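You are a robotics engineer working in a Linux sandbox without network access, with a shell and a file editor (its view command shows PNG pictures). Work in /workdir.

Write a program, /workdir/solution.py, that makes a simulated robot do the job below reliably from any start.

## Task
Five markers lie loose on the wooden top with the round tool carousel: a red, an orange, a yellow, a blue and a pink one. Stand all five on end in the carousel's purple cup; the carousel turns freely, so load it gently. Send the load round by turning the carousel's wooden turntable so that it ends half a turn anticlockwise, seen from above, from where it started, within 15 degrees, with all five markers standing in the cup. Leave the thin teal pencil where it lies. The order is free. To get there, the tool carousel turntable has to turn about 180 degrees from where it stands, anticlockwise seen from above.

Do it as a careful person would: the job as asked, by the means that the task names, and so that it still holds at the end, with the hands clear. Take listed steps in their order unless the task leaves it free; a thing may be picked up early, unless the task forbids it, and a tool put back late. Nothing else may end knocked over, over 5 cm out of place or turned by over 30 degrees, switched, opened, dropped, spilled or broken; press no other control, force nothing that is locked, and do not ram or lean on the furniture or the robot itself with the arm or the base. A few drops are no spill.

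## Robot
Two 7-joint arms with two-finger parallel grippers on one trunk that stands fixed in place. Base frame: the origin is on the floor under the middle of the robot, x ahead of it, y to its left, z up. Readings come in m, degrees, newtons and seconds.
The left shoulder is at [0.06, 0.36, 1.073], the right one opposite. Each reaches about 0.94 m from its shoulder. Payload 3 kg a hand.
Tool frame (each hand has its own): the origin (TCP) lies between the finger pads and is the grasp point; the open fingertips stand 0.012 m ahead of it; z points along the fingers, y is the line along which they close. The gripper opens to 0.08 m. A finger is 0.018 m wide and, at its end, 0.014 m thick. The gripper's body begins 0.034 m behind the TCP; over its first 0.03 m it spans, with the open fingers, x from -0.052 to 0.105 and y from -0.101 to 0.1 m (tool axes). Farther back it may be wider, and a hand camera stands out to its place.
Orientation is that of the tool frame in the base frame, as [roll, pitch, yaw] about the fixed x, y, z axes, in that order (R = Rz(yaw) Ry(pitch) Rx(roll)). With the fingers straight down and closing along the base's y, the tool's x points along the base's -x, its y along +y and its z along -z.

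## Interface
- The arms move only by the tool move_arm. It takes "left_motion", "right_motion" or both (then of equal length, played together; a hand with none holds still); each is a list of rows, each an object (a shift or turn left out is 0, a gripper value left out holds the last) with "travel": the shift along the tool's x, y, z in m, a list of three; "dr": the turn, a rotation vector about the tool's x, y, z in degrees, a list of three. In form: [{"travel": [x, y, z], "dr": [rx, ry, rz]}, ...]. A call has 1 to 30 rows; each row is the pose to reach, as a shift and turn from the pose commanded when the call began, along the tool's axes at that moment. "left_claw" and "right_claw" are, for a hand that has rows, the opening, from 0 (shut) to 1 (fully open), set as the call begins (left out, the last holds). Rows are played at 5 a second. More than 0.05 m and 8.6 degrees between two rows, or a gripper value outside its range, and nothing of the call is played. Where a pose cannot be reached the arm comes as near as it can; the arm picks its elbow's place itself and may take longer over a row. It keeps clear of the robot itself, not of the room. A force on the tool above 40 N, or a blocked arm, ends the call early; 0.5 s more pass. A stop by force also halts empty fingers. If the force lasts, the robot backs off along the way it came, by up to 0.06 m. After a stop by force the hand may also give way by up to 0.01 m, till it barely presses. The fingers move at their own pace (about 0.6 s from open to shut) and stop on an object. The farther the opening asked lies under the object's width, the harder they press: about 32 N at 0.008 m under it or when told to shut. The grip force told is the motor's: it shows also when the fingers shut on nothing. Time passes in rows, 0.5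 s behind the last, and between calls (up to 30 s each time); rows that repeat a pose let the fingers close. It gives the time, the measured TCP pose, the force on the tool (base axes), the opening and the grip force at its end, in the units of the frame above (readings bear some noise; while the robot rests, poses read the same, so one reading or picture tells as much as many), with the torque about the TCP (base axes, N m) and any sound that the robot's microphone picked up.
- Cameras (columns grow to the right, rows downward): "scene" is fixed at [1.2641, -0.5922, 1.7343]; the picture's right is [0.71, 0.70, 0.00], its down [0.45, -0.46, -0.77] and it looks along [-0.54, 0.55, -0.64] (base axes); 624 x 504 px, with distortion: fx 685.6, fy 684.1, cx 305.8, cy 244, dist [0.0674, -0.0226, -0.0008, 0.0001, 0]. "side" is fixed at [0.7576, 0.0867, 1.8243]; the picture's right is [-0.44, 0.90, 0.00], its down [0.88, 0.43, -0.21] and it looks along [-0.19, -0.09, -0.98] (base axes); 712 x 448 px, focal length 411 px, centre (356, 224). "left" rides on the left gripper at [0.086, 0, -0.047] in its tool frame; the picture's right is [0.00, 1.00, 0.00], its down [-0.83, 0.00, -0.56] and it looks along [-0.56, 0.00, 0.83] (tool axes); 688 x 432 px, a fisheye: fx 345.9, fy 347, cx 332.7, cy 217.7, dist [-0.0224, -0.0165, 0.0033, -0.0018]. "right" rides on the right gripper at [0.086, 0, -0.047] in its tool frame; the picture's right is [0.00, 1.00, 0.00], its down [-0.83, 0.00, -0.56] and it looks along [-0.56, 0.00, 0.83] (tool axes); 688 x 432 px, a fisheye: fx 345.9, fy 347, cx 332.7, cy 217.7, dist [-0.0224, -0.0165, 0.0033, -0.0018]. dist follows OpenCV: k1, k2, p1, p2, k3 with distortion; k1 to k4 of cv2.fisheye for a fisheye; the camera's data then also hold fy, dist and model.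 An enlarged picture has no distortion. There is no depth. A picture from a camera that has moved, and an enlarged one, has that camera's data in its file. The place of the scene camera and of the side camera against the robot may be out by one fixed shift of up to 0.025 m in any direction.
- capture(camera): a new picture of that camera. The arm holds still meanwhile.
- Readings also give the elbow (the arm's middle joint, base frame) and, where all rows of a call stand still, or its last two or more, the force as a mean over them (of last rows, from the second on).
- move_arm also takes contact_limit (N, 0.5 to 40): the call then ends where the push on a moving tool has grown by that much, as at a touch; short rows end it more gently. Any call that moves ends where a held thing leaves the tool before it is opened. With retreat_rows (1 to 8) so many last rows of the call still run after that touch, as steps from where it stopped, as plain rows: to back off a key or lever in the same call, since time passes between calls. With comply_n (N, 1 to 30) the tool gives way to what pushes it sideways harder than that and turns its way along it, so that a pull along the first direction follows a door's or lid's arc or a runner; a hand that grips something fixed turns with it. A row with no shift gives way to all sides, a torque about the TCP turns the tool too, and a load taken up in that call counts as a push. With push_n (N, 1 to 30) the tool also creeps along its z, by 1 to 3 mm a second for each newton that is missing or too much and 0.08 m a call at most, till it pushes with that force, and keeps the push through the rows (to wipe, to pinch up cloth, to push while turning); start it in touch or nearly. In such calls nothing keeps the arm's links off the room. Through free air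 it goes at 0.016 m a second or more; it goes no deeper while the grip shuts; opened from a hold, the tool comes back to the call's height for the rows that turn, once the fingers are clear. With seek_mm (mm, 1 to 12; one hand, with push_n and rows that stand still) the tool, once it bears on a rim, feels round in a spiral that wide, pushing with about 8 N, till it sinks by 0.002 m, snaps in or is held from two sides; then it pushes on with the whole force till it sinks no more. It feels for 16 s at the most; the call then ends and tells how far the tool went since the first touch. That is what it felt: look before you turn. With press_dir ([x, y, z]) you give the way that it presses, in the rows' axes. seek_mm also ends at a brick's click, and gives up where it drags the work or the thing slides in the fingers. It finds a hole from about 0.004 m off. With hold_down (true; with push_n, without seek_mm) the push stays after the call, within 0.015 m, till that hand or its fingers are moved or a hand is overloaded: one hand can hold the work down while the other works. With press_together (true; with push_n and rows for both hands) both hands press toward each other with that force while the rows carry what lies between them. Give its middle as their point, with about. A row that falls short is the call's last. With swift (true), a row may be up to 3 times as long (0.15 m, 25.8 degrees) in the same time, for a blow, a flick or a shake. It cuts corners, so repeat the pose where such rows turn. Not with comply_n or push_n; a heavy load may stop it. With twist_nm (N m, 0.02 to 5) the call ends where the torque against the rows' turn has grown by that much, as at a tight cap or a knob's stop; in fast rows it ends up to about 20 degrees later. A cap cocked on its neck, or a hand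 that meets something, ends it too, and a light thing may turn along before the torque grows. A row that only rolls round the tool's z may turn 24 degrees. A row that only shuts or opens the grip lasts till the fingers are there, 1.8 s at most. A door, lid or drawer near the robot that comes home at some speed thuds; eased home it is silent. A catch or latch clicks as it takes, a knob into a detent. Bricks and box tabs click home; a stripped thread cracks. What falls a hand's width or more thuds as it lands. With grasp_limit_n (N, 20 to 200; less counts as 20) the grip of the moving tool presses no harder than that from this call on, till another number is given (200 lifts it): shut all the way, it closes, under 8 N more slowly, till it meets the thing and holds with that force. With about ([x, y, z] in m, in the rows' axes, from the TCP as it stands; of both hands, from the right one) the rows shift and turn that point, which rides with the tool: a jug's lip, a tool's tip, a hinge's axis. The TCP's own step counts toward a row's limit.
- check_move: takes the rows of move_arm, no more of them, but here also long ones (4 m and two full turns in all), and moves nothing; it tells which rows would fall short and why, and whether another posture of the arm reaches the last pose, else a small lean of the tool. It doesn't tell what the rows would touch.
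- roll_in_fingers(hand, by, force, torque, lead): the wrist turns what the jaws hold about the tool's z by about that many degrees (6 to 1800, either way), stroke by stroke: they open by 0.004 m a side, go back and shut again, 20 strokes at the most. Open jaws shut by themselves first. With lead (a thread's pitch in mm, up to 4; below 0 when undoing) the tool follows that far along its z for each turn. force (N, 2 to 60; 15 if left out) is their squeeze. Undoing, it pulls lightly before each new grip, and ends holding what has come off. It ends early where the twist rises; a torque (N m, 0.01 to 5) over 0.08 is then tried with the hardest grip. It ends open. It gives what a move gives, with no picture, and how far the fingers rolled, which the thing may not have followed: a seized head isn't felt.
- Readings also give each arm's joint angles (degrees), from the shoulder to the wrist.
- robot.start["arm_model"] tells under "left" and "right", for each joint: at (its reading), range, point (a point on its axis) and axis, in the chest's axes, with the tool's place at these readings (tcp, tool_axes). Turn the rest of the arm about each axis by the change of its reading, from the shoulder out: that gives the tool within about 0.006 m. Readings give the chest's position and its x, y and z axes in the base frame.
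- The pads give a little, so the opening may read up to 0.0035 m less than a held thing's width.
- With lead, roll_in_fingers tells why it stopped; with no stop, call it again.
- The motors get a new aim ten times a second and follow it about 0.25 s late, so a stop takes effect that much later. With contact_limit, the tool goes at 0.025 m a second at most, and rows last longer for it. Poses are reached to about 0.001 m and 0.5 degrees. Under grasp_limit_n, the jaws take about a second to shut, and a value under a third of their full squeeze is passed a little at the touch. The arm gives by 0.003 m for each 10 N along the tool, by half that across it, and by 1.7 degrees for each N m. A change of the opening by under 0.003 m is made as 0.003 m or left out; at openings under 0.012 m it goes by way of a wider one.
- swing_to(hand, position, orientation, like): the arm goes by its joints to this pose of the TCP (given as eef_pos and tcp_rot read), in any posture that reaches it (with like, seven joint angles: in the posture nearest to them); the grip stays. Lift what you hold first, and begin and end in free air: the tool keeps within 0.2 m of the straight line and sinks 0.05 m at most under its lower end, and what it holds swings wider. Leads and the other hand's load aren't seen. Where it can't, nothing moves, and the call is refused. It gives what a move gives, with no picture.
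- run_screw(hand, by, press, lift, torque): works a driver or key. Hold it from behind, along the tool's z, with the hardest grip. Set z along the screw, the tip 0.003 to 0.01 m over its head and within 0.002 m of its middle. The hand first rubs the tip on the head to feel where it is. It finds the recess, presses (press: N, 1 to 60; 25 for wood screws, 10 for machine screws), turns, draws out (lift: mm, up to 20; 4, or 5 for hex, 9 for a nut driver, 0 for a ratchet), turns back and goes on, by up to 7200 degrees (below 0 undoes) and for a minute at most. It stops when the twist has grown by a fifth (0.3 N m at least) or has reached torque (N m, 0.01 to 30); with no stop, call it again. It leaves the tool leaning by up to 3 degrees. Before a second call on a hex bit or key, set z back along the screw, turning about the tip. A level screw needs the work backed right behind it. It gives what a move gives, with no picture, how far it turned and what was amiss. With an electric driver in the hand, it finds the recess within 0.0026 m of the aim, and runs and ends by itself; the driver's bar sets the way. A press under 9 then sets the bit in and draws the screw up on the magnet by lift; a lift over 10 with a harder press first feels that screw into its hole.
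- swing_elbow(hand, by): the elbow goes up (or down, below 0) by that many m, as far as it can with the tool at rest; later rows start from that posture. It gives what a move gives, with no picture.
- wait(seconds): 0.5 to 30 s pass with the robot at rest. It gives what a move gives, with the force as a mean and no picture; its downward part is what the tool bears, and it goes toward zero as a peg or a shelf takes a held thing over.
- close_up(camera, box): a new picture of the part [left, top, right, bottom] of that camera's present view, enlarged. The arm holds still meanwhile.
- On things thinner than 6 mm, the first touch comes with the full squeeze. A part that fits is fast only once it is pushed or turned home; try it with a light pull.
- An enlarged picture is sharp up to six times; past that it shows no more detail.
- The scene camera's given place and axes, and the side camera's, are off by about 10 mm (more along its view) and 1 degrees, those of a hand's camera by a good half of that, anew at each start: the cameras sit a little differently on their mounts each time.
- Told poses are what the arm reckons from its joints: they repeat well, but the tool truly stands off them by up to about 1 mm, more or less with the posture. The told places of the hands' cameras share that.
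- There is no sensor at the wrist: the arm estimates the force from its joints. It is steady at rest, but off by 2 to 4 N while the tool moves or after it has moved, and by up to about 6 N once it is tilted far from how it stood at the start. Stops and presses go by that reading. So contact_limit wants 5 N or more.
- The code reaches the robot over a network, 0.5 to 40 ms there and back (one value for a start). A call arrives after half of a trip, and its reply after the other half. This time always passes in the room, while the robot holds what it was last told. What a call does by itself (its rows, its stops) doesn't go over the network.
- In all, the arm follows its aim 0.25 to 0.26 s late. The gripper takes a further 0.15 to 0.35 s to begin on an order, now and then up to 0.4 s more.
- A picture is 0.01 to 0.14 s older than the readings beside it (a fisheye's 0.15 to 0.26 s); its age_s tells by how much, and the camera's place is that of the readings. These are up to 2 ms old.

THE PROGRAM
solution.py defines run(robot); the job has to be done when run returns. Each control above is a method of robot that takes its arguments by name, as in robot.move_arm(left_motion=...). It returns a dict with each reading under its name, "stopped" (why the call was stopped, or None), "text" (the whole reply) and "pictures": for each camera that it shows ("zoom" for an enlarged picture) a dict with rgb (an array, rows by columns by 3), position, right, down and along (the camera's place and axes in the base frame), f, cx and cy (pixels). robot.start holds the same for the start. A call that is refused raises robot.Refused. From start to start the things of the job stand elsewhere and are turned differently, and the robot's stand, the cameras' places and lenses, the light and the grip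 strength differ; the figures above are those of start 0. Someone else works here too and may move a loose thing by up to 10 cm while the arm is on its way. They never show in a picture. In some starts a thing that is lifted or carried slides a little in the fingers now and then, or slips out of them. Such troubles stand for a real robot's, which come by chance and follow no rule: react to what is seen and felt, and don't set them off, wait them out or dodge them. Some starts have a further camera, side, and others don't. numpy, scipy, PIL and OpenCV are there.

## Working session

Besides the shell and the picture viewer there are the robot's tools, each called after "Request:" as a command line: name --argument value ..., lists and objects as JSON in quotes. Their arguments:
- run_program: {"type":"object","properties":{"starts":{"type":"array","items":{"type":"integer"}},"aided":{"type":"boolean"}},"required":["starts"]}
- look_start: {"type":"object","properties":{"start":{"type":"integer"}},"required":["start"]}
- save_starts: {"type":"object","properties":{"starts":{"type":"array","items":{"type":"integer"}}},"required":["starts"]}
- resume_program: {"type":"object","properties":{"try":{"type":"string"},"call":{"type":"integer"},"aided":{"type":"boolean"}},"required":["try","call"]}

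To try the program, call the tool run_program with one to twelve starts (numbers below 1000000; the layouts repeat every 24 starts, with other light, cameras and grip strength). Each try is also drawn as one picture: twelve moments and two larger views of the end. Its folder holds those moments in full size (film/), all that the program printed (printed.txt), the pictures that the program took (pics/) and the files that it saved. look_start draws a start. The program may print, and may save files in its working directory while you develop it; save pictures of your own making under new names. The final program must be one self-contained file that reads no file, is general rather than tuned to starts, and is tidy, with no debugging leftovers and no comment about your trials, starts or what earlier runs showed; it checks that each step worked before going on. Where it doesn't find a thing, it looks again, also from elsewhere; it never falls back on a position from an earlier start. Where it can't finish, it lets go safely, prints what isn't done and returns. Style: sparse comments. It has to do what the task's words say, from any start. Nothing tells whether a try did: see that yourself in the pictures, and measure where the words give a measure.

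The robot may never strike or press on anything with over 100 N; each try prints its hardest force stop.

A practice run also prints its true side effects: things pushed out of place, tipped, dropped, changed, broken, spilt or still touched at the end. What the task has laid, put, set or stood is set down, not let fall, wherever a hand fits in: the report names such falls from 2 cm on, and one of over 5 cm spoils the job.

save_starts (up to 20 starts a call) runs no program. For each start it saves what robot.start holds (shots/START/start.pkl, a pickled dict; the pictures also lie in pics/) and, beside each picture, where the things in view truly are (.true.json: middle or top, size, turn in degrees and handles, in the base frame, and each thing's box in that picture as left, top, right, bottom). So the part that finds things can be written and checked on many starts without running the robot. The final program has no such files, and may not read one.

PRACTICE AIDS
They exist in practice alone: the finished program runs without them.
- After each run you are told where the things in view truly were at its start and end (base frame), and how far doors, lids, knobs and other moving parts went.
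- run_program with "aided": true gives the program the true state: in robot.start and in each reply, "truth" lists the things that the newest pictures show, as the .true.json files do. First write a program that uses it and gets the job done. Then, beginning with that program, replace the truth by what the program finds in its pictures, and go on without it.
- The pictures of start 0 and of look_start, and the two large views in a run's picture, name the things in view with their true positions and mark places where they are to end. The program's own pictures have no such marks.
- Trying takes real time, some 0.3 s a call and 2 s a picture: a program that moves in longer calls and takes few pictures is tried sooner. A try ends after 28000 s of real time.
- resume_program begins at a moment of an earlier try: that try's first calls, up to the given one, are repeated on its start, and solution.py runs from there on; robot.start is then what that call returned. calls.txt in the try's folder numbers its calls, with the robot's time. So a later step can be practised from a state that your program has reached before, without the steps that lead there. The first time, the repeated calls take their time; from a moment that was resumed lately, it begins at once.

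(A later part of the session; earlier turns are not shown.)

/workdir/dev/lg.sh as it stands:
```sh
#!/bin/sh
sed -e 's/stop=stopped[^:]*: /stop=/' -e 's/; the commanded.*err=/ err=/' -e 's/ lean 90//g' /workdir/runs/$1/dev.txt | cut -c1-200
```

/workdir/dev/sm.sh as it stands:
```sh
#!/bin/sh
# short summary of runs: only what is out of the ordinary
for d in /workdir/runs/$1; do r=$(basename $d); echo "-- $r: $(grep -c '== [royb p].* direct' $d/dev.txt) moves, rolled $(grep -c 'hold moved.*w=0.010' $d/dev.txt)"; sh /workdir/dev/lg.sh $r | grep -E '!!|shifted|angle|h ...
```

View /workdir/runs/022_start18/film.png

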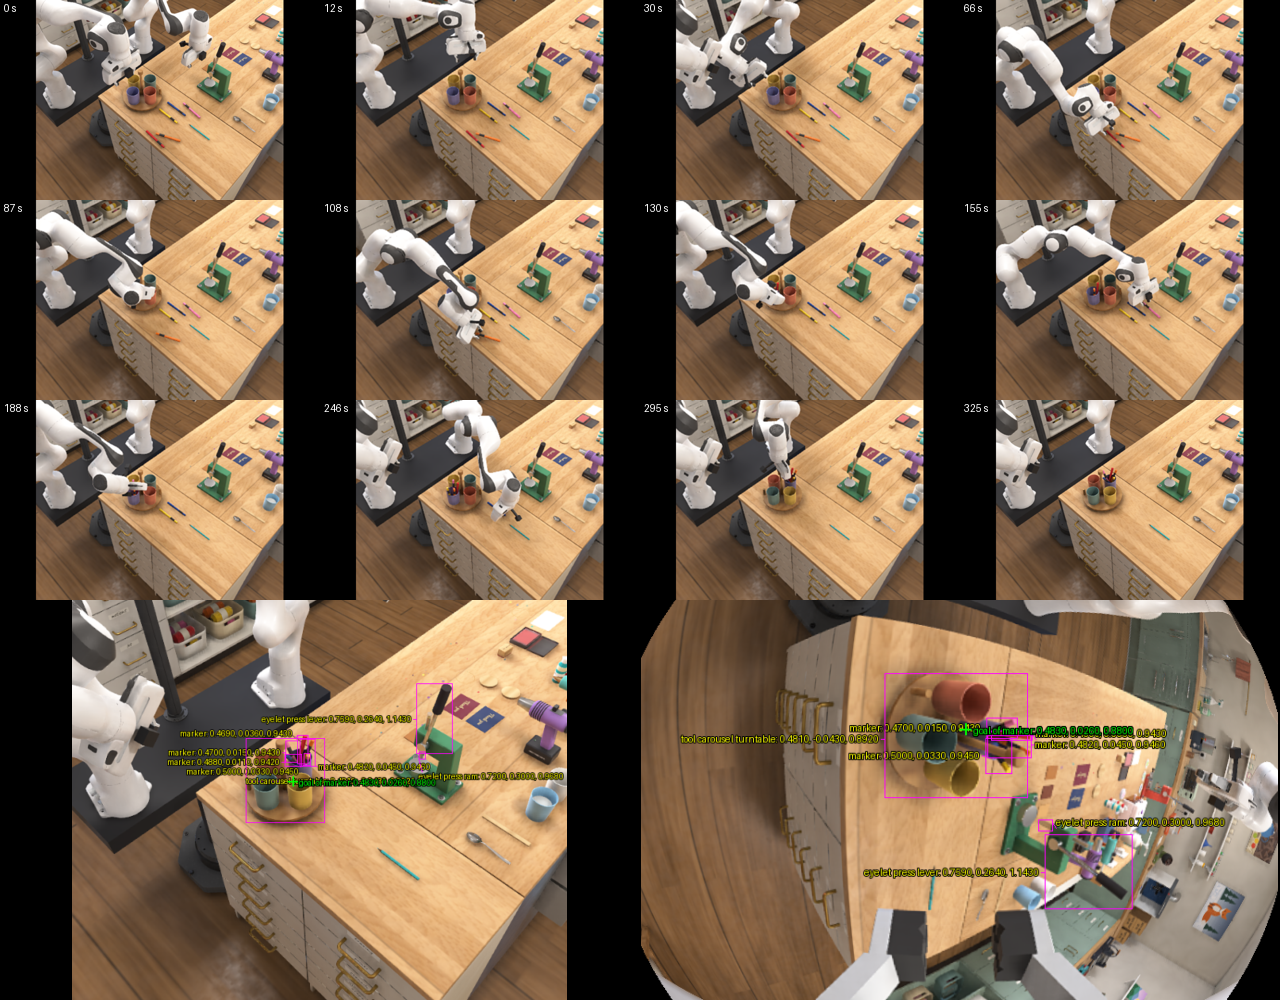

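Request:
run_program --starts '[100,101,102,103,104,105,106,107,108,109,110,111]'

```text
start 100: the program did not end by itself; ended at 100 s after 57 calls; force stops 0; side effects: none; picture: runs/023_start100/film.png
truly, at the start (base frame, m): marker middle [0.816, -0.146, 0.856], turned 7.0 degrees; empty carousel cup top [0.533, -0.11, 0.88], turned 0.0 degrees; marker middle [0.792, -0.086, 0.856], turned -4.0 degrees; marker middle [0.743, -0.04, 0.856], turned -180.0 degrees; marker middle [0.78, 0.02, 0.856], turned 30.0 degrees; marker middle [0.846, 0.115, 0.856], turned -23.0 degrees; tool carousel turntable middle [0.534, -0.041, 0.892], turned to 0.0 degrees (shut 0.0, open 360.0); eyelet press lever middle [0.758, 0.264, 1.143], turned to -0.0 degrees (shut 0.0, open 80.0); eyelet press ram middle [0.72, 0.3, 0.968], slid to -0.0 (shut -0.001, open 0.036); leather tag middle [0.61, 0.425, 0.851], turned -91.0 degrees; leather tag middle [0.675, 0.425, 0.851], turned -92.0 degrees; leather tag middle [0.74, 0.426, 0.851], turned -92.0 degrees
truly, at the end (base frame, m): marker middle [0.547, -0.09, 0.949], turned -121.0 degrees; empty carousel cup top [0.533, -0.11, 0.88], turned 0.0 degrees; marker middle [0.792, -0.086, 0.856], turned -4.0 degrees; marker middle [0.743, -0.04, 0.856], turned -180.0 degrees; marker middle [0.78, 0.02, 0.856], turned 30.0 degrees; marker middle [0.846, 0.115, 0.856], turned -23.0 degrees; tool carousel turntable middle [0.534, -0.041, 0.892], turned to 0.0 degrees (shut 0.0, open 360.0); reds drawer middle [0.505, -0.09, 0.738], slid to 0.0 (shut 0.0, open 0.256); eyelet press lever middle [0.758, 0.264, 1.143], turned to -0.0 degrees (shut 0.0, open 80.0); colored pencil middle [0.933, 0.0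, 0.853], turned -180.0 degrees; yellows drawer middle [0.505, -0.09, 0.624], slid to 0.0 (shut 0.0, open 0.256)
truly, parts that move: tool carousel turntable turns from 0 (shut) to 360 (open) degrees: 0 at the start, 0 to 0 on the way, 0 at the end; eyelet press lever turns from 0 (shut) to 80 (open) degrees: -0 at the start, -0 to -0 on the way, -0 at the end; eyelet press ram slides from -1 (shut) to 36 (open) mm: -0 at the start, -0 to -0 on the way, -0 at the end; reds drawer slides from 0 (shut) to 256 (open) mm: 0 at the start, 0 to 0 on the way, 0 at the end; yellows drawer slides from 0 (shut) to 256 (open) mm: 0 at the start, 0 to 0 on the way, 0 at the end; tracing drawer slides from 0 (shut) to 256 (open) mm: 0 at the start, 0 to 0 on the way, 0 at the end; prints drawer slides from 0 (shut) to 256 (open) mm: 0 at the start, 0 to 0 on the way, 0 at the end; stencils drawer slides from 0 (shut) to 256 (open) mm: 0 at the start, 0 to 0 on the way, 0 at the end

start 101: the program ran to its end; ended at 311 s after 186 calls; force stops 0; side effects: none; picture: runs/023_start101/film.png
truly, at the start (base frame, m): marker middle [0.753, -0.171, 0.856], turned -38.0 degrees; empty carousel cup top [0.5, -0.08, 0.88], turned 0.0 degrees; marker middle [0.783, -0.075, 0.856], turned -13.0 degrees; marker middle [0.729, -0.032, 0.856], turned 0.0 degrees; marker middle [0.71, 0.06, 0.856], turned 180.0 degrees; marker middle [0.787, 0.122, 0.856], turned 161.0 degrees; tool carousel turntable middle [0.501, -0.011, 0.892], turned to 0.0 degrees (shut 0.0, open 360.0); eyelet press lever middle [0.809, 0.264, 1.143], turned to -0.0 degrees (shut 0.0, open 80.0); eyelet press ram middle [0.77, 0.3, 0.968], slid to -0.0 (shut -0.001, open 0.036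); leather tag middle [0.66, 0.425, 0.851], turned -91.0 degrees; leather tag middle [0.725, 0.425, 0.851], turned -92.0 degrees; leather tag middle [0.79, 0.426, 0.851], turned -92.0 degrees
truly, at the end (base frame, m): marker middle [0.497, 0.036, 0.946], turned 112.0 degrees; empty carousel cup top [0.501, 0.056, 0.88], turned 179.0 degrees; marker middle [0.486, 0.076, 0.949], turned -26.0 degrees; marker middle [0.51, 0.078, 0.949], turned 89.0 degrees; marker middle [0.524, 0.049, 0.949], turned 178.0 degrees; marker middle [0.514, 0.038, 0.948], turned -33.0 degrees; tool carousel turntable middle [0.499, -0.013, 0.892], turned to 179.5 degrees (shut 0.0, open 360.0); eyelet press lever middle [0.809, 0.264, 1.143], turned to -0.0 degrees (shut 0.0, open 80.0)
truly, parts that move: tool carousel turntable turns from 0 (shut) to 360 (open) degrees: 0 at the start, 0 to 179.5 on the way, 179.5 at the end; eyelet press lever turns from 0 (shut) to 80 (open) degrees: -0 at the start, -0 to -0 on the way, -0 at the end; eyelet press ram slides from -1 (shut) to 36 (open) mm: -0 at the start, -0 to -0 on the way, -0 at the end; reds drawer slides from 0 (shut) to 256 (open) mm: 0 at the start, 0 to 0 on the way, 0 at the end; yellows drawer slides from 0 (shut) to 256 (open) mm: 0 at the start, 0 to 0 on the way, 0 at the end; greens drawer slides from 0 (shut) to 256 (open) mm: 0 at the start, 0 to 0 on the way, 0 at the end; tracing drawer slides from 0 (shut) to 256 (open) mm: 0 at the start, 0 to 0 on the way, 0 at the end; prints drawer slides from 0 (shut) to 256 (open) mm: 0 at the start, 0 to 0 on the way, 0 at the end
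Done.

start 102: the program did not end by itself; ended at 84 s after 46 calls; force stops 0; side effects: marker is still touched; picture: runs/023_start102/film.png
truly, at the start (base frame, m): marker middle [0.63, -0.12, 0.856], turned 7.0 degrees; empty carousel cup top [0.491, -0.06, 0.88], turned 0.0 degrees; marker middle [0.701, -0.06, 0.856], turned 180.0 degrees; marker middle [0.735, 0.0, 0.856], turned -170.0 degrees; marker middle [0.701, 0.08, 0.856], turned 180.0 degrees; marker middle [0.715, 0.139, 0.856], turned 159.0 degrees; tool carousel turntable middle [0.492, 0.009, 0.892], turned to 0.0 degrees (shut 0.0, open 360.0); eyelet press lever middle [0.759, 0.314, 1.143], turned to -0.0 degrees (shut 0.0, open 80.0); eyelet press ram middle [0.72, 0.35, 0.968], slid to -0.0 (shut -0.001, open 0.036); leather tag middle [0.61, 0.475, 0.851], turned -91.0 degrees; leather tag middle [0.675, 0.475, 0.851], turned -92.0 degrees; reds drawer middle [0.505, -0.04, 0.738], slid to 0.0 (shut 0.0, open 0.256)
truly, at the end (base frame, m): marker middle [0.502, -0.041, 0.949], turned 52.0 degrees; empty carousel cup top [0.491, -0.06, 0.88], turned 0.0 degrees; marker middle [0.701, -0.06, 0.856], turned 180.0 degrees; marker middle [0.735, 0.0, 0.856], turned -170.0 degrees; marker middle [0.701, 0.08, 0.856], turned 180.0 degrees; marker middle [0.715, 0.139, 0.856], turned 159.0 degrees; tool carousel turntable middle [0.492, 0.009, 0.892], turned to -0.0 degrees (shut 0.0, open 360.0); reds drawer middle [0.505, -0.04, 0.738], slid to 0.0 (shut 0.0, open 0.256); eyelet press lever middle [0.759, 0.314, 1.143], turned to -0.0 degrees (shut 0.0, open 80.0); yellows drawer middle [0.505, -0.04, 0.624], slid to 0.0 (shut 0.0, open 0.256); colored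 pencil middle [0.891, 0.05, 0.853], turned 180.0 degrees; eyelet press ram middle [0.72, 0.35, 0.968], slid to -0.0 (shut -0.001, open 0.036)
truly, parts that move: tool carousel turntable turns from 0 (shut) to 360 (open) degrees: 0 at the start, 0 to 0 on the way, -0 at the end; eyelet press lever turns from 0 (shut) to 80 (open) degrees: -0 at the start, -0 to -0 on the way, -0 at the end; eyelet press ram slides from -1 (shut) to 36 (open) mm: -0 at the start, -0 to -0 on the way, -0 at the end; reds drawer slides from 0 (shut) to 256 (open) mm: 0 at the start, 0 to 0 on the way, 0 at the end; yellows drawer slides from 0 (shut) to 256 (open) mm: 0 at the start, 0 to 0 on the way, 0 at the end; tracing drawer slides from 0 (shut) to 256 (open) mm: 0 at the start, 0 to 0 on the way, 0 at the end; prints drawer slides from 0 (shut) to 256 (open) mm: 0 at the start, 0 to 0 on the way, 0 at the end; greens drawer slides from 0 (shut) to 256 (open) mm: 0 at the start, 0 to 0 on the way, 0 at the end

start 103: the program ran to its end; ended at 370 s after 222 calls; force stops 0; side effects: none; picture: runs/023_start103/film.png
truly, at the start (base frame, m): marker middle [0.727, -0.119, 0.856], turned 10.0 degrees; empty carousel cup top [0.541, -0.06, 0.88], turned 0.0 degrees; marker middle [0.729, -0.073, 0.856], turned -176.0 degrees; marker middle [0.751, 0.01, 0.856], turned 180.0 degrees; marker middle [0.809, 0.095, 0.856], turned -178.0 degrees; marker middle [0.751, 0.15, 0.856], turned 180.0 degrees; tool carousel turntable middle [0.542, 0.009, 0.892], turned to 0.0 degrees (shut 0.0, open 360.0); eyelet press lever middle [0.759, 0.314, 1.143], turned to -0.0 degrees (shut 0.0, open 80.0); eyelet press ram middle [0.72, 0.35, 0.968], slid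 to -0.0 (shut -0.001, open 0.036); leather tag middle [0.61, 0.475, 0.851], turned -91.0 degrees; leather tag middle [0.675, 0.475, 0.851], turned -92.0 degrees; leather tag middle [0.74, 0.476, 0.851], turned -92.0 degrees; reds drawer middle [0.505, -0.04, 0.738], slid to 0.0 (shut 0.0, open 0.256)
truly, at the end (base frame, m): marker middle [0.557, 0.058, 0.949], turned -46.0 degrees; empty carousel cup top [0.54, 0.076, 0.88], turned -180.0 degrees; marker middle [0.537, 0.1, 0.949], turned -80.0 degrees; marker middle [0.564, 0.081, 0.949], turned 10.0 degrees; marker middle [0.518, 0.085, 0.949], turned 144.0 degrees; marker middle [0.529, 0.055, 0.949], turned -116.0 degrees; tool carousel turntable middle [0.54, 0.007, 0.892], turned to 180.3 degrees (shut 0.0, open 360.0); eyelet press lever middle [0.759, 0.314, 1.143], turned to -0.0 degrees (shut 0.0, open 80.0)
truly, parts that move: tool carousel turntable turns from 0 (shut) to 360 (open) degrees: 0 at the start, 0 to 180.3 on the way, 180.3 at the end; eyelet press lever turns from 0 (shut) to 80 (open) degrees: -0 at the start, -0 to -0 on the way, -0 at the end; eyelet press ram slides from -1 (shut) to 36 (open) mm: -0 at the start, -0 to -0 on the way, -0 at the end; reds drawer slides from 0 (shut) to 256 (open) mm: 0 at the start, 0 to 0 on the way, 0 at the end; yellows drawer slides from 0 (shut) to 256 (open) mm: 0 at the start, 0 to 0 on the way, 0 at the end; tracing drawer slides from 0 (shut) to 256 (open) mm: 0 at the start, 0 to 0 on the way, 0 at the end; greens drawer slides from 0 (shut) to 256 (open) mm: 0 at the start, 0 to 0 on the way, 0 at the end; prints drawer slides from 0 (shut) to 256 (open) mm: 0 at the start, 0 to 0 on the way, 0 at the end
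Done.

start 104: the program ran to its end; ended at 377 s after 180 calls; force stops 0; side effects: none; picture: runs/023_start104/film.png
truly, at the start (base frame, m): marker middle [0.551, -0.202, 0.856], turned 21.0 degrees; empty carousel cup top [0.406, -0.11, 0.88], turned 0.0 degrees; marker middle [0.662, -0.141, 0.856], turned 75.0 degrees; marker middle [0.616, -0.04, 0.856], turned 180.0 degrees; marker middle [0.616, 0.03, 0.856], turned 180.0 degrees; marker middle [0.616, 0.1, 0.856], turned 180.0 degrees; tool carousel turntable middle [0.407, -0.041, 0.892], turned to 0.0 degrees (shut 0.0, open 360.0); eyelet press lever middle [0.759, 0.264, 1.143], turned to -0.0 degrees (shut 0.0, open 80.0); eyelet press ram middle [0.72, 0.3, 0.968], slid to -0.0 (shut -0.001, open 0.036); leather tag middle [0.61, 0.425, 0.851], turned -91.0 degrees; leather tag middle [0.675, 0.425, 0.851], turned -92.0 degrees; leather tag middle [0.74, 0.426, 0.851], turned -92.0 degrees; colored pencil middle [0.806, 0.0, 0.853], turned 180.0 degrees
truly, at the end (base frame, m): marker middle [0.383, 0.019, 0.948], turned -143.0 degrees; empty carousel cup top [0.405, 0.026, 0.88], turned -180.0 degrees; marker middle [0.39, 0.007, 0.949], turned -144.0 degrees; marker middle [0.418, 0.014, 0.949], turned -147.0 degrees; marker middle [0.388, 0.036, 0.945], turned -1.0 degrees; marker middle [0.404, 0.043, 0.943], turned -43.0 degrees; tool carousel turntable middle [0.405, -0.042, 0.892], turned to 180.4 degrees (shut 0.0, open 360.0); eyelet press lever middle [0.759, 0.264, 1.143], turned to -0.0 degrees (shut 0.0, open 80.0); eyelet press ram middle [0.72, 0.3, 0.968], slid to -0.0 (shut -0.001, open 0.036)
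truly, parts that move: tool carousel turntable turns from 0 (shut) to 360 (open) degrees: 0 at the start, -0.4 to 180.5 on the way, 180.4 at the end; eyelet press lever turns from 0 (shut) to 80 (open) degrees: -0 at the start, -0 to -0 on the way, -0 at the end; eyelet press ram slides from -1 (shut) to 36 (open) mm: -0 at the start, -0 to -0 on the way, -0 at the end; reds drawer slides from 0 (shut) to 256 (open) mm: 0 at the start, 0 to 0 on the way, 0 at the end; yellows drawer slides from 0 (shut) to 256 (open) mm: 0 at the start, 0 to 0 on the way, 0 at the end; tracing drawer slides from 0 (shut) to 256 (open) mm: 0 at the start, 0 to 0 on the way, 0 at the end; prints drawer slides from 0 (shut) to 256 (open) mm: 0 at the start, 0 to 0 on the way, 0 at the end; greens drawer slides from 0 (shut) to 256 (open) mm: 0 at the start, 0 to 0 on the way, 0 at the end
Done.

start 105: the program ran to its end; ended at 384 s after 186 calls; force stops 0; side effects: none; picture: runs/023_start105/film.png
truly, at the start (base frame, m): marker middle [0.629, -0.145, 0.856], turned -178.0 degrees; empty carousel cup top [0.386, -0.11, 0.88], turned 0.0 degrees; marker middle [0.596, -0.11, 0.856], turned -180.0 degrees; marker middle [0.576, -0.059, 0.856], turned -13.0 degrees; marker middle [0.596, 0.03, 0.856], turned -180.0 degrees; marker middle [0.68, 0.109, 0.856], turned 136.0 degrees; tool carousel turntable middle [0.387, -0.041, 0.892], turned to 0.0 degrees (shut 0.0, open 360.0); eyelet press lever middle [0.758, 0.264, 1.143], turned to -0.0 degrees (shut 0.0, open 80.0); eyelet press ram middle [0.72, 0.3, 0.968], slid to -0.0 (shut -0.001, open 0.036); leather tag middle [0.61, 0.425, 0.851], turned -91.0 degrees; leather tag middle [0.675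, 0.425, 0.851], turned -92.0 degrees; reds drawer middle [0.505, -0.09, 0.738], slid to 0.0 (shut 0.0, open 0.256); leather tag middle [0.74, 0.426, 0.851], turned -92.0 degrees; colored pencil middle [0.786, 0.0, 0.853], turned -180.0 degrees
truly, at the end (base frame, m): marker middle [0.366, 0.041, 0.949], turned -35.0 degrees; empty carousel cup top [0.384, 0.026, 0.88], turned -179.0 degrees; marker middle [0.408, 0.027, 0.949], turned 171.0 degrees; marker middle [0.397, 0.046, 0.949], turned 55.0 degrees; marker middle [0.396, 0.005, 0.949], turned 107.0 degrees; marker middle [0.369, 0.007, 0.949], turned -141.0 degrees; tool carousel turntable middle [0.384, -0.043, 0.892], turned to 180.6 degrees (shut 0.0, open 360.0); eyelet press lever middle [0.758, 0.264, 1.143], turned to -0.0 degrees (shut 0.0, open 80.0)
truly, parts that move: tool carousel turntable turns from 0 (shut) to 360 (open) degrees: 0 at the start, 0 to 180.6 on the way, 180.6 at the end; eyelet press lever turns from 0 (shut) to 80 (open) degrees: -0 at the start, -0 to -0 on the way, -0 at the end; eyelet press ram slides from -1 (shut) to 36 (open) mm: -0 at the start, -0 to -0 on the way, -0 at the end; reds drawer slides from 0 (shut) to 256 (open) mm: 0 at the start, 0 to 0 on the way, 0 at the end; yellows drawer slides from 0 (shut) to 256 (open) mm: 0 at the start, 0 to 0 on the way, 0 at the end; tracing drawer slides from 0 (shut) to 256 (open) mm: 0 at the start, 0 to 0 on the way, 0 at the end
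Done.

start 106: the program ran to its end; ended at 366 s after 216 calls; force stops 0; side effects: none; picture: runs/023_start106/film.png
truly, at the start (base frame, m): marker middle [0.505, -0.24, 0.856], turned -154.0 degrees; empty carousel cup top [0.358, -0.16, 0.88], turned 0.0 degrees; marker middle [0.602, -0.204, 0.856], turned -82.0 degrees; marker middle [0.558, -0.106, 0.856], turned 6.0 degrees; marker middle [0.505, 0.007, 0.856], turned 63.0 degrees; marker middle [0.635, 0.052, 0.856], turned -160.0 degrees; tool carousel turntable middle [0.359, -0.091, 0.892], turned to 0.0 degrees (shut 0.0, open 360.0); eyelet press lever middle [0.758, 0.214, 1.143], turned to -0.0 degrees (shut 0.0, open 80.0); eyelet press ram middle [0.72, 0.25, 0.968], slid to -0.0 (shut -0.001, open 0.036); leather tag middle [0.61, 0.375, 0.851], turned -91.0 degrees; leather tag middle [0.675, 0.375, 0.851], turned -92.0 degrees; colored pencil middle [0.758, -0.05, 0.853], turned -180.0 degrees; leather tag middle [0.74, 0.376, 0.851], turned -92.0 degrees; reds drawer middle [0.505, -0.14, 0.738], slid to 0.0 (shut 0.0, open 0.256)
truly, at the end (base frame, m): marker middle [0.371, -0.021, 0.942], turned -139.0 degrees; empty carousel cup top [0.358, -0.024, 0.88], turned -180.0 degrees; marker middle [0.34, -0.032, 0.945], turned 76.0 degrees; marker middle [0.372, -0.004, 0.949], turned 78.0 degrees; marker middle [0.353, -0.043, 0.944], turned -56.0 degrees; marker middle [0.359, -0.001, 0.948], turned 84.0 degrees; tool carousel turntable middle [0.357, -0.093, 0.892], turned to 180.1 degrees (shut 0.0, open 360.0); eyelet press lever middle [0.758, 0.214, 1.143], turned to -0.0 degrees (shut 0.0, open 80.0)
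truly, parts that move: tool carousel turntable turns from 0 (shut) to 360 (open) degrees: 0 at the start, 0 to 180.1 on the way, 180.1 at the end; eyelet press lever turns from 0 (shut) to 80 (open) degrees: -0 at the start, -0 to -0 on the way, -0 at the end; eyelet press ram slides from -1 (shut) to 36 (open) mm: -0 at the start, -0 to -0 on the way, -0 at the end; reds drawer slides from 0 (shut) to 256 (open) mm: 0 at the start, 0 to 0 on the way, 0 at the end; yellows drawer slides from 0 (shut) to 256 (open) mm: 0 at the start, 0 to 0 on the way, 0 at the end; glue drawer slides from 0 (shut) to 352 (open) mm: 0 at the start, 0 to 0 on the way, 0 at the end; greens drawer slides from 0 (shut) to 256 (open) mm: 0 at the start, 0 to 0 on the way, 0 at the end; tracing drawer slides from 0 (shut) to 256 (open) mm: 0 at the start, 0 to 0 on the way, 0 at the end
Done.

start 107: the program ran to its end; ended at 416 s after 250 calls; force stops 1, the hardest at 40 N; side effects: none; picture: runs/023_start107/film.png
truly, at the start (base frame, m): marker middle [0.602, 0.101, 0.856], turned 170.0 degrees; empty carousel cup top [0.901, 0.01, 0.88], turned -180.0 degrees; marker middle [0.647, 0.001, 0.856], turned 15.0 degrees; marker middle [0.68, -0.064, 0.856], turned -173.0 degrees; marker middle [0.575, -0.147, 0.856], turned 171.0 degrees; marker middle [0.719, -0.209, 0.856], turned 40.0 degrees; tool carousel turntable middle [0.9, -0.059, 0.892], turned to 0.0 degrees (shut 0.0, open 360.0); eyelet press lever middle [0.742, -0.364, 1.143], turned to -0.0 degrees (shut 0.0, open 80.0); teaspoon middle [0.47, -0.31, 0.857], turned 0.0 degrees; stir stick middle [0.47, -0.4, 0.852], turned 0.0 degrees; paint cup middle [0.44, -0.51, 0.89], turned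 0.0 degrees; eyelet press ram middle [0.78, -0.4, 0.968], slid to -0.0 (shut -0.001, open 0.036); colored pencil middle [0.501, -0.1, 0.853], turned 0.0 degrees; mixing cup middle [0.44, -0.61, 0.89], turned 0.0 degrees
truly, at the end (base frame, m): marker middle [0.914, -0.106, 0.949], turned 49.0 degrees; empty carousel cup top [0.9, -0.126, 0.88], turned 0.0 degrees; marker middle [0.877, -0.131, 0.949], turned 0.0 degrees; marker middle [0.909, -0.147, 0.948], turned -97.0 degrees; marker middle [0.884, -0.108, 0.949], turned -42.0 degrees; marker middle [0.897, -0.15, 0.949], turned 72.0 degrees; tool carousel turntable middle [0.901, -0.057, 0.892], turned to 180.0 degrees (shut 0.0, open 360.0); eyelet press lever middle [0.742, -0.364, 1.143], turned to -0.0 degrees (shut 0.0, open 80.0)
truly, parts that move: tool carousel turntable turns from 0 (shut) to 360 (open) degrees: 0 at the start, 0 to 180 on the way, 180 at the end; eyelet press lever turns from 0 (shut) to 80 (open) degrees: -0 at the start, -0 to -0 on the way, -0 at the end; eyelet press ram slides from -1 (shut) to 36 (open) mm: -0 at the start, -0 to -0 on the way, -0 at the end; reds drawer slides from 0 (shut) to 256 (open) mm: 0 at the start, 0 to 0 on the way, 0 at the end; tracing drawer slides from 0 (shut) to 256 (open) mm: 0 at the start, 0 to 0 on the way, 0 at the end; yellows drawer slides from 0 (shut) to 256 (open) mm: 0 at the start, 0 to 0 on the way, 0 at the end; prints drawer slides from 0 (shut) to 256 (open) mm: 0 at the start, 0 to 0 on the way, 0 at the end; stencils drawer slides from 0 (shut) to 256 (open) mm: 0 at the start, 0 to 0 on the way, 0 at the end
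Done.

start 108: the program ran to its end; ended at 352 s after 218 calls; force stops 0; side effects: none; picture: runs/023_start108/film.png
truly, at the start (base frame, m): marker middle [0.598, -0.169, 0.856], turned -93.0 degrees; empty carousel cup top [0.48, -0.11, 0.88], turned 0.0 degrees; marker middle [0.731, -0.153, 0.856], turned 7.0 degrees; marker middle [0.806, -0.064, 0.856], turned -9.0 degrees; marker middle [0.674, 0.033, 0.856], turned 34.0 degrees; marker middle [0.69, 0.1, 0.856], turned 180.0 degrees; tool carousel turntable middle [0.481, -0.041, 0.892], turned to 0.0 degrees (shut 0.0, open 360.0); eyelet press lever middle [0.759, 0.264, 1.143], turned to -0.0 degrees (shut 0.0, open 80.0); eyelet press ram middle [0.72, 0.3, 0.968], slid to -0.0 (shut -0.001, open 0.036); leather tag middle [0.61, 0.425, 0.851], turned -91.0 degrees; leather tag middle [0.675, 0.425, 0.851], turned -92.0 degrees; leather tag middle [0.74, 0.426, 0.851], turned -92.0 degrees
truly, at the end (base frame, m): marker middle [0.471, 0.039, 0.943], turned 87.0 degrees; empty carousel cup top [0.481, 0.026, 0.88], turned 179.0 degrees; marker middle [0.491, 0.04, 0.943], turned -170.0 degrees; marker middle [0.48, 0.013, 0.941], turned 71.0 degrees; marker middle [0.498, 0.009, 0.949], turned 135.0 degrees; marker middle [0.499, 0.028, 0.949], turned -108.0 degrees; tool carousel turntable middle [0.479, -0.043, 0.892], turned to 179.4 degrees (shut 0.0, open 360.0); eyelet press lever middle [0.759, 0.264, 1.143], turned to -0.0 degrees (shut 0.0, open 80.0); eyelet press ram middle [0.72, 0.3, 0.968], slid to -0.0 (shut -0.001, open 0.036)
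truly, parts that move: tool carousel turntable turns from 0 (shut) to 360 (open) degrees: 0 at the start, -1.5 to 179.4 on the way, 179.4 at the end; eyelet press lever turns from 0 (shut) to 80 (open) degrees: -0 at the start, -0 to -0 on the way, -0 at the end; eyelet press ram slides from -1 (shut) to 36 (open) mm: -0 at the start, -0 to -0 on the way, -0 at the end; reds drawer slides from 0 (shut) to 256 (open) mm: 0 at the start, 0 to 0 on the way, 0 at the end; yellows drawer slides from 0 (shut) to 256 (open) mm: 0 at the start, 0 to 0 on the way, 0 at the end; tracing drawer slides from 0 (shut) to 256 (open) mm: 0 at the start, 0 to 0 on the way, 0 at the end; greens drawer slides from 0 (shut) to 256 (open) mm: 0 at the start, 0 to 0 on the way, 0 at the end
Done.

start 109: the program ran to its end; ended at 317 s after 187 calls; force stops 0; side effects: none; picture: runs/023_start109/film.png
truly, at the start (base frame, m): marker middle [0.634, -0.19, 0.856], turned -20.0 degrees; marker middle [0.699, -0.113, 0.856], turned -12.0 degrees; marker middle [0.7, -0.017, 0.856], turned -16.0 degrees; marker middle [0.731, 0.054, 0.856], turned 177.0 degrees; marker middle [0.732, 0.1, 0.856], turned -180.0 degrees; tool carousel turntable middle [0.523, -0.041, 0.892], turned to 0.0 degrees (shut 0.0, open 360.0); eyelet press lever middle [0.758, 0.264, 1.143], turned to -0.0 degrees (shut 0.0, open 80.0); eyelet press ram middle [0.72, 0.3, 0.968], slid to -0.0 (shut -0.001, open 0.036); leather tag middle [0.61, 0.425, 0.851], turned -91.0 degrees; leather tag middle [0.675, 0.425, 0.851], turned -92.0 degrees; leather tag middle [0.74, 0.426, 0.851], turned -92.0 degrees; reds drawer middle [0.505, -0.09, 0.738], slid to 0.0 (shut 0.0, open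 0.256)
truly, at the end (base frame, m): marker middle [0.51, 0.005, 0.949], turned -112.0 degrees; empty carousel cup top [0.523, 0.026, 0.88], turned 179.0 degrees; marker middle [0.501, 0.036, 0.949], turned 138.0 degrees; marker middle [0.523, 0.013, 0.941], turned -85.0 degrees; marker middle [0.527, 0.043, 0.944], turned 124.0 degrees; marker middle [0.54, 0.01, 0.949], turned -27.0 degrees; tool carousel turntable middle [0.521, -0.043, 0.892], turned to 179.5 degrees (shut 0.0, open 360.0); eyelet press lever middle [0.758, 0.264, 1.143], turned to -0.0 degrees (shut 0.0, open 80.0); eyelet press ram middle [0.72, 0.3, 0.968], slid to -0.0 (shut -0.001, open 0.036)
truly, parts that move: tool carousel turntable turns from 0 (shut) to 360 (open) degrees: 0 at the start, 0 to 179.5 on the way, 179.5 at the end; eyelet press lever turns from 0 (shut) to 80 (open) degrees: -0 at the start, -0 to -0 on the way, -0 at the end; eyelet press ram slides from -1 (shut) to 36 (open) mm: -0 at the start, -0 to -0 on the way, -0 at the end; reds drawer slides from 0 (shut) to 256 (open) mm: 0 at the start, 0 to 0 on the way, 0 at the end; yellows drawer slides from 0 (shut) to 256 (open) mm: 0 at the start, 0 to 0 on the way, 0 at the end; tracing drawer slides from 0 (shut) to 256 (open) mm: 0 at the start, 0 to 0 on the way, 0 at the end; prints drawer slides from 0 (shut) to 256 (open) mm: 0 at the start, 0 to 0 on the way, 0 at the end; greens drawer slides from 0 (shut) to 256 (open) mm: 0 at the start, 0 to 0 on the way, 0 at the end
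Done.

start 110: the program did not end by itself; ended at 265 s after 158 calls; force stops 0; side effects: marker is still touched; picture: runs/023_start110/film.png
truly, at the start (base frame, m): marker middle [0.63, -0.195, 0.856], turned 176.0 degrees; empty carousel cup top [0.515, -0.11, 0.88], turned 0.0 degrees; marker middle [0.817, -0.165, 0.856], turned -5.0 degrees; marker middle [0.768, -0.063, 0.856], turned -170.0 degrees; marker middle [0.704, 0.023, 0.856], turned -139.0 degrees; marker middle [0.817, 0.126, 0.856], turned 173.0 degrees; tool carousel turntable middle [0.516, -0.041, 0.892], turned to 0.0 degrees (shut 0.0, open 360.0); eyelet press lever middle [0.759, 0.264, 1.143], turned to -0.0 degrees (shut 0.0, open 80.0); eyelet press ram middle [0.72, 0.3, 0.968], slid to -0.0 (shut -0.001, open 0.036); leather tag middle [0.61, 0.425, 0.851], turned -91.0 degrees; leather tag middle [0.675, 0.425, 0.851], turned -92.0 degrees; leather tag middle [0.74, 0.426, 0.851], turned -92.0 degrees; reds drawer middle [0.505, -0.09, 0.738], slid to 0.0 (shut 0.0, open 0.256)
truly, at the end (base frame, m): marker middle [0.538, -0.119, 0.949], turned -167.0 degrees; empty carousel cup top [0.515, -0.11, 0.88], turned 0.0 degrees; marker middle [0.537, -0.101, 0.949], turned 168.0 degrees; marker middle [0.768, -0.064, 0.925], turned -170.0 degrees; marker middle [0.521, -0.098, 0.942], turned -133.0 degrees; marker middle [0.524, -0.132, 0.949], turned -41.0 degrees; tool carousel turntable middle [0.516, -0.041, 0.892], turned to 0.2 degrees (shut 0.0, open 360.0); colored pencil middle [0.915, 0.0, 0.853], turned 180.0 degrees; tool carousel middle [0.515, -0.042, 0.857], turned 0.0 degrees; tracing drawer middle [0.955, -0.09, 0.738],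 slid to 0.0 (shut 0.0, open 0.256); reds drawer middle [0.505, -0.09, 0.738], slid to 0.0 (shut 0.0, open 0.256); prints drawer middle [0.955, -0.09, 0.624], slid to 0.0 (shut 0.0, open 0.256); eyelet press lever middle [0.759, 0.264, 1.143], turned to -0.0 degrees (shut 0.0, open 80.0); eyelet press ram middle [0.72, 0.3, 0.968], slid to -0.0 (shut -0.001, open 0.036); yellows drawer middle [0.505, -0.09, 0.624], slid to 0.0 (shut 0.0, open 0.256)
truly, parts that move: tool carousel turntable turns from 0 (shut) to 360 (open) degrees: 0 at the start, 0 to 0.2 on the way, 0.2 at the end; eyelet press lever turns from 0 (shut) to 80 (open) degrees: -0 at the start, -0 to -0 on the way, -0 at the end; eyelet press ram slides from -1 (shut) to 36 (open) mm: -0 at the start, -0 to -0 on the way, -0 at the end; reds drawer slides from 0 (shut) to 256 (open) mm: 0 at the start, 0 to 0 on the way, 0 at the end; yellows drawer slides from 0 (shut) to 256 (open) mm: 0 at the start, 0 to 0 on the way, 0 at the end; tracing drawer slides from 0 (shut) to 256 (open) mm: 0 at the start, 0 to 0 on the way, 0 at the end; prints drawer slides from 0 (shut) to 256 (open) mm: 0 at the start, 0 to 0 on the way, 0 at the end; stencils drawer slides from 0 (shut) to 256 (open) mm: 0 at the start, 0 to 0 on the way, 0 at the end

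start 111: the program ran to its end; ended at 312 s after 185 calls; force stops 0; side effects: none; picture: runs/023_start111/film.png
truly, at the start (base frame, m): marker middle [0.678, -0.239, 0.856], turned 174.0 degrees; empty carousel cup top [0.485, -0.16, 0.88], turned 0.0 degrees; marker middle [0.753, -0.191, 0.856], turned 12.0 degrees; marker middle [0.66, -0.096, 0.856], turned 20.0 degrees; marker middle [0.72, -0.006, 0.856], turned 157.0 degrees; marker middle [0.659, 0.074, 0.856], turned -9.0 degrees; tool carousel turntable middle [0.486, -0.091, 0.892], turned to 0.0 degrees (shut 0.0, open 360.0); eyelet press lever middle [0.758, 0.214, 1.143], turned to -0.0 degrees (shut 0.0, open 80.0); eyelet press ram middle [0.72, 0.25, 0.968], slid to -0.0 (shut -0.001, open 0.036); leather tag middle [0.61, 0.375, 0.851], turned -91.0 degrees; leather tag middle [0.675, 0.375, 0.851], turned -92.0 degrees
truly, at the end (base frame, m): marker middle [0.506, -0.025, 0.947], turned 180.0 degrees; empty carousel cup top [0.486, -0.024, 0.88], turned 180.0 degrees; marker middle [0.466, -0.012, 0.946], turned 28.0 degrees; marker middle [0.492, -0.036, 0.942], turned -50.0 degrees; marker middle [0.482, -0.043, 0.945], turned -51.0 degrees; marker middle [0.479, -0.006, 0.944], turned 161.0 degrees; tool carousel turntable middle [0.484, -0.093, 0.892], turned to 179.7 degrees (shut 0.0, open 360.0); eyelet press lever middle [0.758, 0.214, 1.143], turned to -0.0 degrees (shut 0.0, open 80.0)
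truly, parts that move: tool carousel turntable turns from 0 (shut) to 360 (open) degrees: 0 at the start, -4.4 to 179.7 on the way, 179.7 at the end; eyelet press lever turns from 0 (shut) to 80 (open) degrees: -0 at the start, -0 to -0 on the way, -0 at the end; eyelet press ram slides from -1 (shut) to 36 (open) mm: -0 at the start, -0 to -0 on the way, -0 at the end; reds drawer slides from 0 (shut) to 256 (open) mm: 0 at the start, 0 to 0 on the way, 0 at the end; yellows drawer slides from 0 (shut) to 256 (open) mm: 0 at the start, 0 to 0 on the way, 0 at the end; tracing drawer slides from 0 (shut) to 256 (open) mm: 0 at the start, 0 to 0 on the way, 0 at the end; prints drawer slides from 0 (shut) to 256 (open) mm: 0 at the start, 0 to 0 on the way, 0 at the end; greens drawer slides from 0 (shut) to 256 (open) mm: 0 at the start, 0 to 0 on the way, 0 at the end
Done.
```

```bash
cd /workdir; dev/sm.sh '023*' | grep -v shifted
```

```text
-- 023_start100: 1 moves, rolled 0
-- 023_start101: 5 moves, rolled 0
-- 023_start102: 1 moves, rolled 1
-- 023_start103: 7 moves, rolled 0
[159 39] !! blocked 
-- 023_start104: 5 moves, rolled 1
-- 023_start105: 5 moves, rolled 0
   !! r t=310.2 stop=the force on the tool changed by as much as was asked err=[ 0.2  0.4 14.5] 0.1 F=[0.0, -1.0, 0.7] w=0.0121
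-- 023_start106: 5 moves, rolled 2
[135 28] !! no route 
[186 38] !! no route 
[244 53] angle 1.3 
-- 023_start107: 7 moves, rolled 1
[89 22] angle -2.9 
   !! grip stopped in row 1 (right hand): the force on the tool passed its limit at 40 N (the readings are from after the stop); the commanded pose is now the measured on
[275 65] !! missed w=0.0235 
[380 88] angle -3.3 
-- 023_start108: 6 moves, rolled 0
[228 58] angle -1.4 
   !! r t=291.1 stop=the force on the tool changed by as much as was asked err=[ 0.5  0.4 28.9] 0.2 F=[1.7, 0.3, 1.3] w=0.0122
[294 73] angle 5.7 
-- 023_start109: 5 moves, rolled 0
[233 58] angle 2.0 
-- 023_start110: 5 moves, rolled 0
-- 023_start111: 5 moves, rolled 1
[129 33] hold moved 35.1 w=0.0106 
[145 38] angle -4.5 
```

```bash
cd /workdir && for s in 100 102 110; do echo "--- $s"; ls -la --time-style=full-iso runs/023_start$s | awk '{print $5,$7,$9}' | tr '\n' ';'; echo; cat runs/023_start$s/printed.txt | tail -5; tail -3 runs/023_start$s/calls.txt | cut -c1-200; tail -3 runs/023_start$s/dev.txt | cut -c1-200; done; free -m; df -h /workdir /tmp | cat; du -sh runs; dmesg 2>/dev/null | tail -5; cat /sys/fs/cgroup/memory.max /sys/fs/cgroup/memory.peak /sys/fs/cgroup/memory.events 2>/dev/null
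```

```text
--- 100
  ;4096 20:56:02.231248055 .;4096 20:53:18.823255393 ..;1050 00:00:00.000000000 calls.txt;796 20:55:34.075249319 dev.txt;4096 20:56:02.139248059 film;1498613 00:00:00.000000000 film.png;3357 20:55:34.093626193 log.pkl;4096 20:55:31.730090715 pics;0 20:51:29.674669908 printed.txt;88401 20:51:29.297779689 solution.py;
55 92.2 s close_up
56 92.2 s close_up
57 99.8 s close_up
[70 19] place 0.0 [ 14.  19. 101.] of 65 
[74 23] hold moved 1.8 [[49, 0, 58, 60], [6, 0, 14, 1]] w=0.0119 
[92 28] cup 5 
--- 102
  ;4096 20:55:45.035248827 .;4096 20:53:18.823255393 ..;843 00:00:00.000000000 calls.txt;769 20:53:49.123254033 dev.txt;4096 20:55:44.515248851 film;1473716 00:00:00.000000000 film.png;2823 20:53:49.141496087 log.pkl;4096 20:53:46.379924491 pics;0 20:51:30.293467973 printed.txt;88401 20:51:29.966443060 solution.py;
44 77.0 s close_up
45 77.1 s close_up
46 84.4 s move_arm
[70 19] inroad [0. 0. 0.] 
[72 19] place 0.0 [ 14.  19. 101.] of 59 
[77 23] hold moved 3.3 [[55, 0, 57, 58], [10, 6, 9, 2]] w=0.0109 
--- 110
  ;4096 21:00:33.051235893 .;4096 20:53:18.823255393 ..;3119 00:00:00.000000000 calls.txt;1886 21:00:04.795810881 dev.txt;4096 21:00:32.043235938 film;1448748 00:00:00.000000000 film.png;10650 21:00:04.801920662 log.pkl;4096 21:00:00.760235576 pics;0 20:52:29.491822589 printed.txt;88401 20:52:29.175843275 solution.py;
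156 261.8 s move_arm
157 263.9 s move_arm
158 265.2 s move_arm
[242 59] == yellow right B0 direct=False open=0.032 drag=0.00 cost=1.4 
[258 61] hover 2.9 
[264 61] grip w=0.0122 N=18.0 F=[-0.3, 0.2, 1.6] z=1.2 
               total        used        free      shared  buff/cache   available
Mem:            3984         348        3537          13         321        3636
Swap:              0           0           0
Filesystem      Size  Used Avail Use% Mounted on
/dev/vda        252G  3.9G   78G   5% /
/dev/vda        252G  3.9G   78G   5% /
2.3G	runs
```

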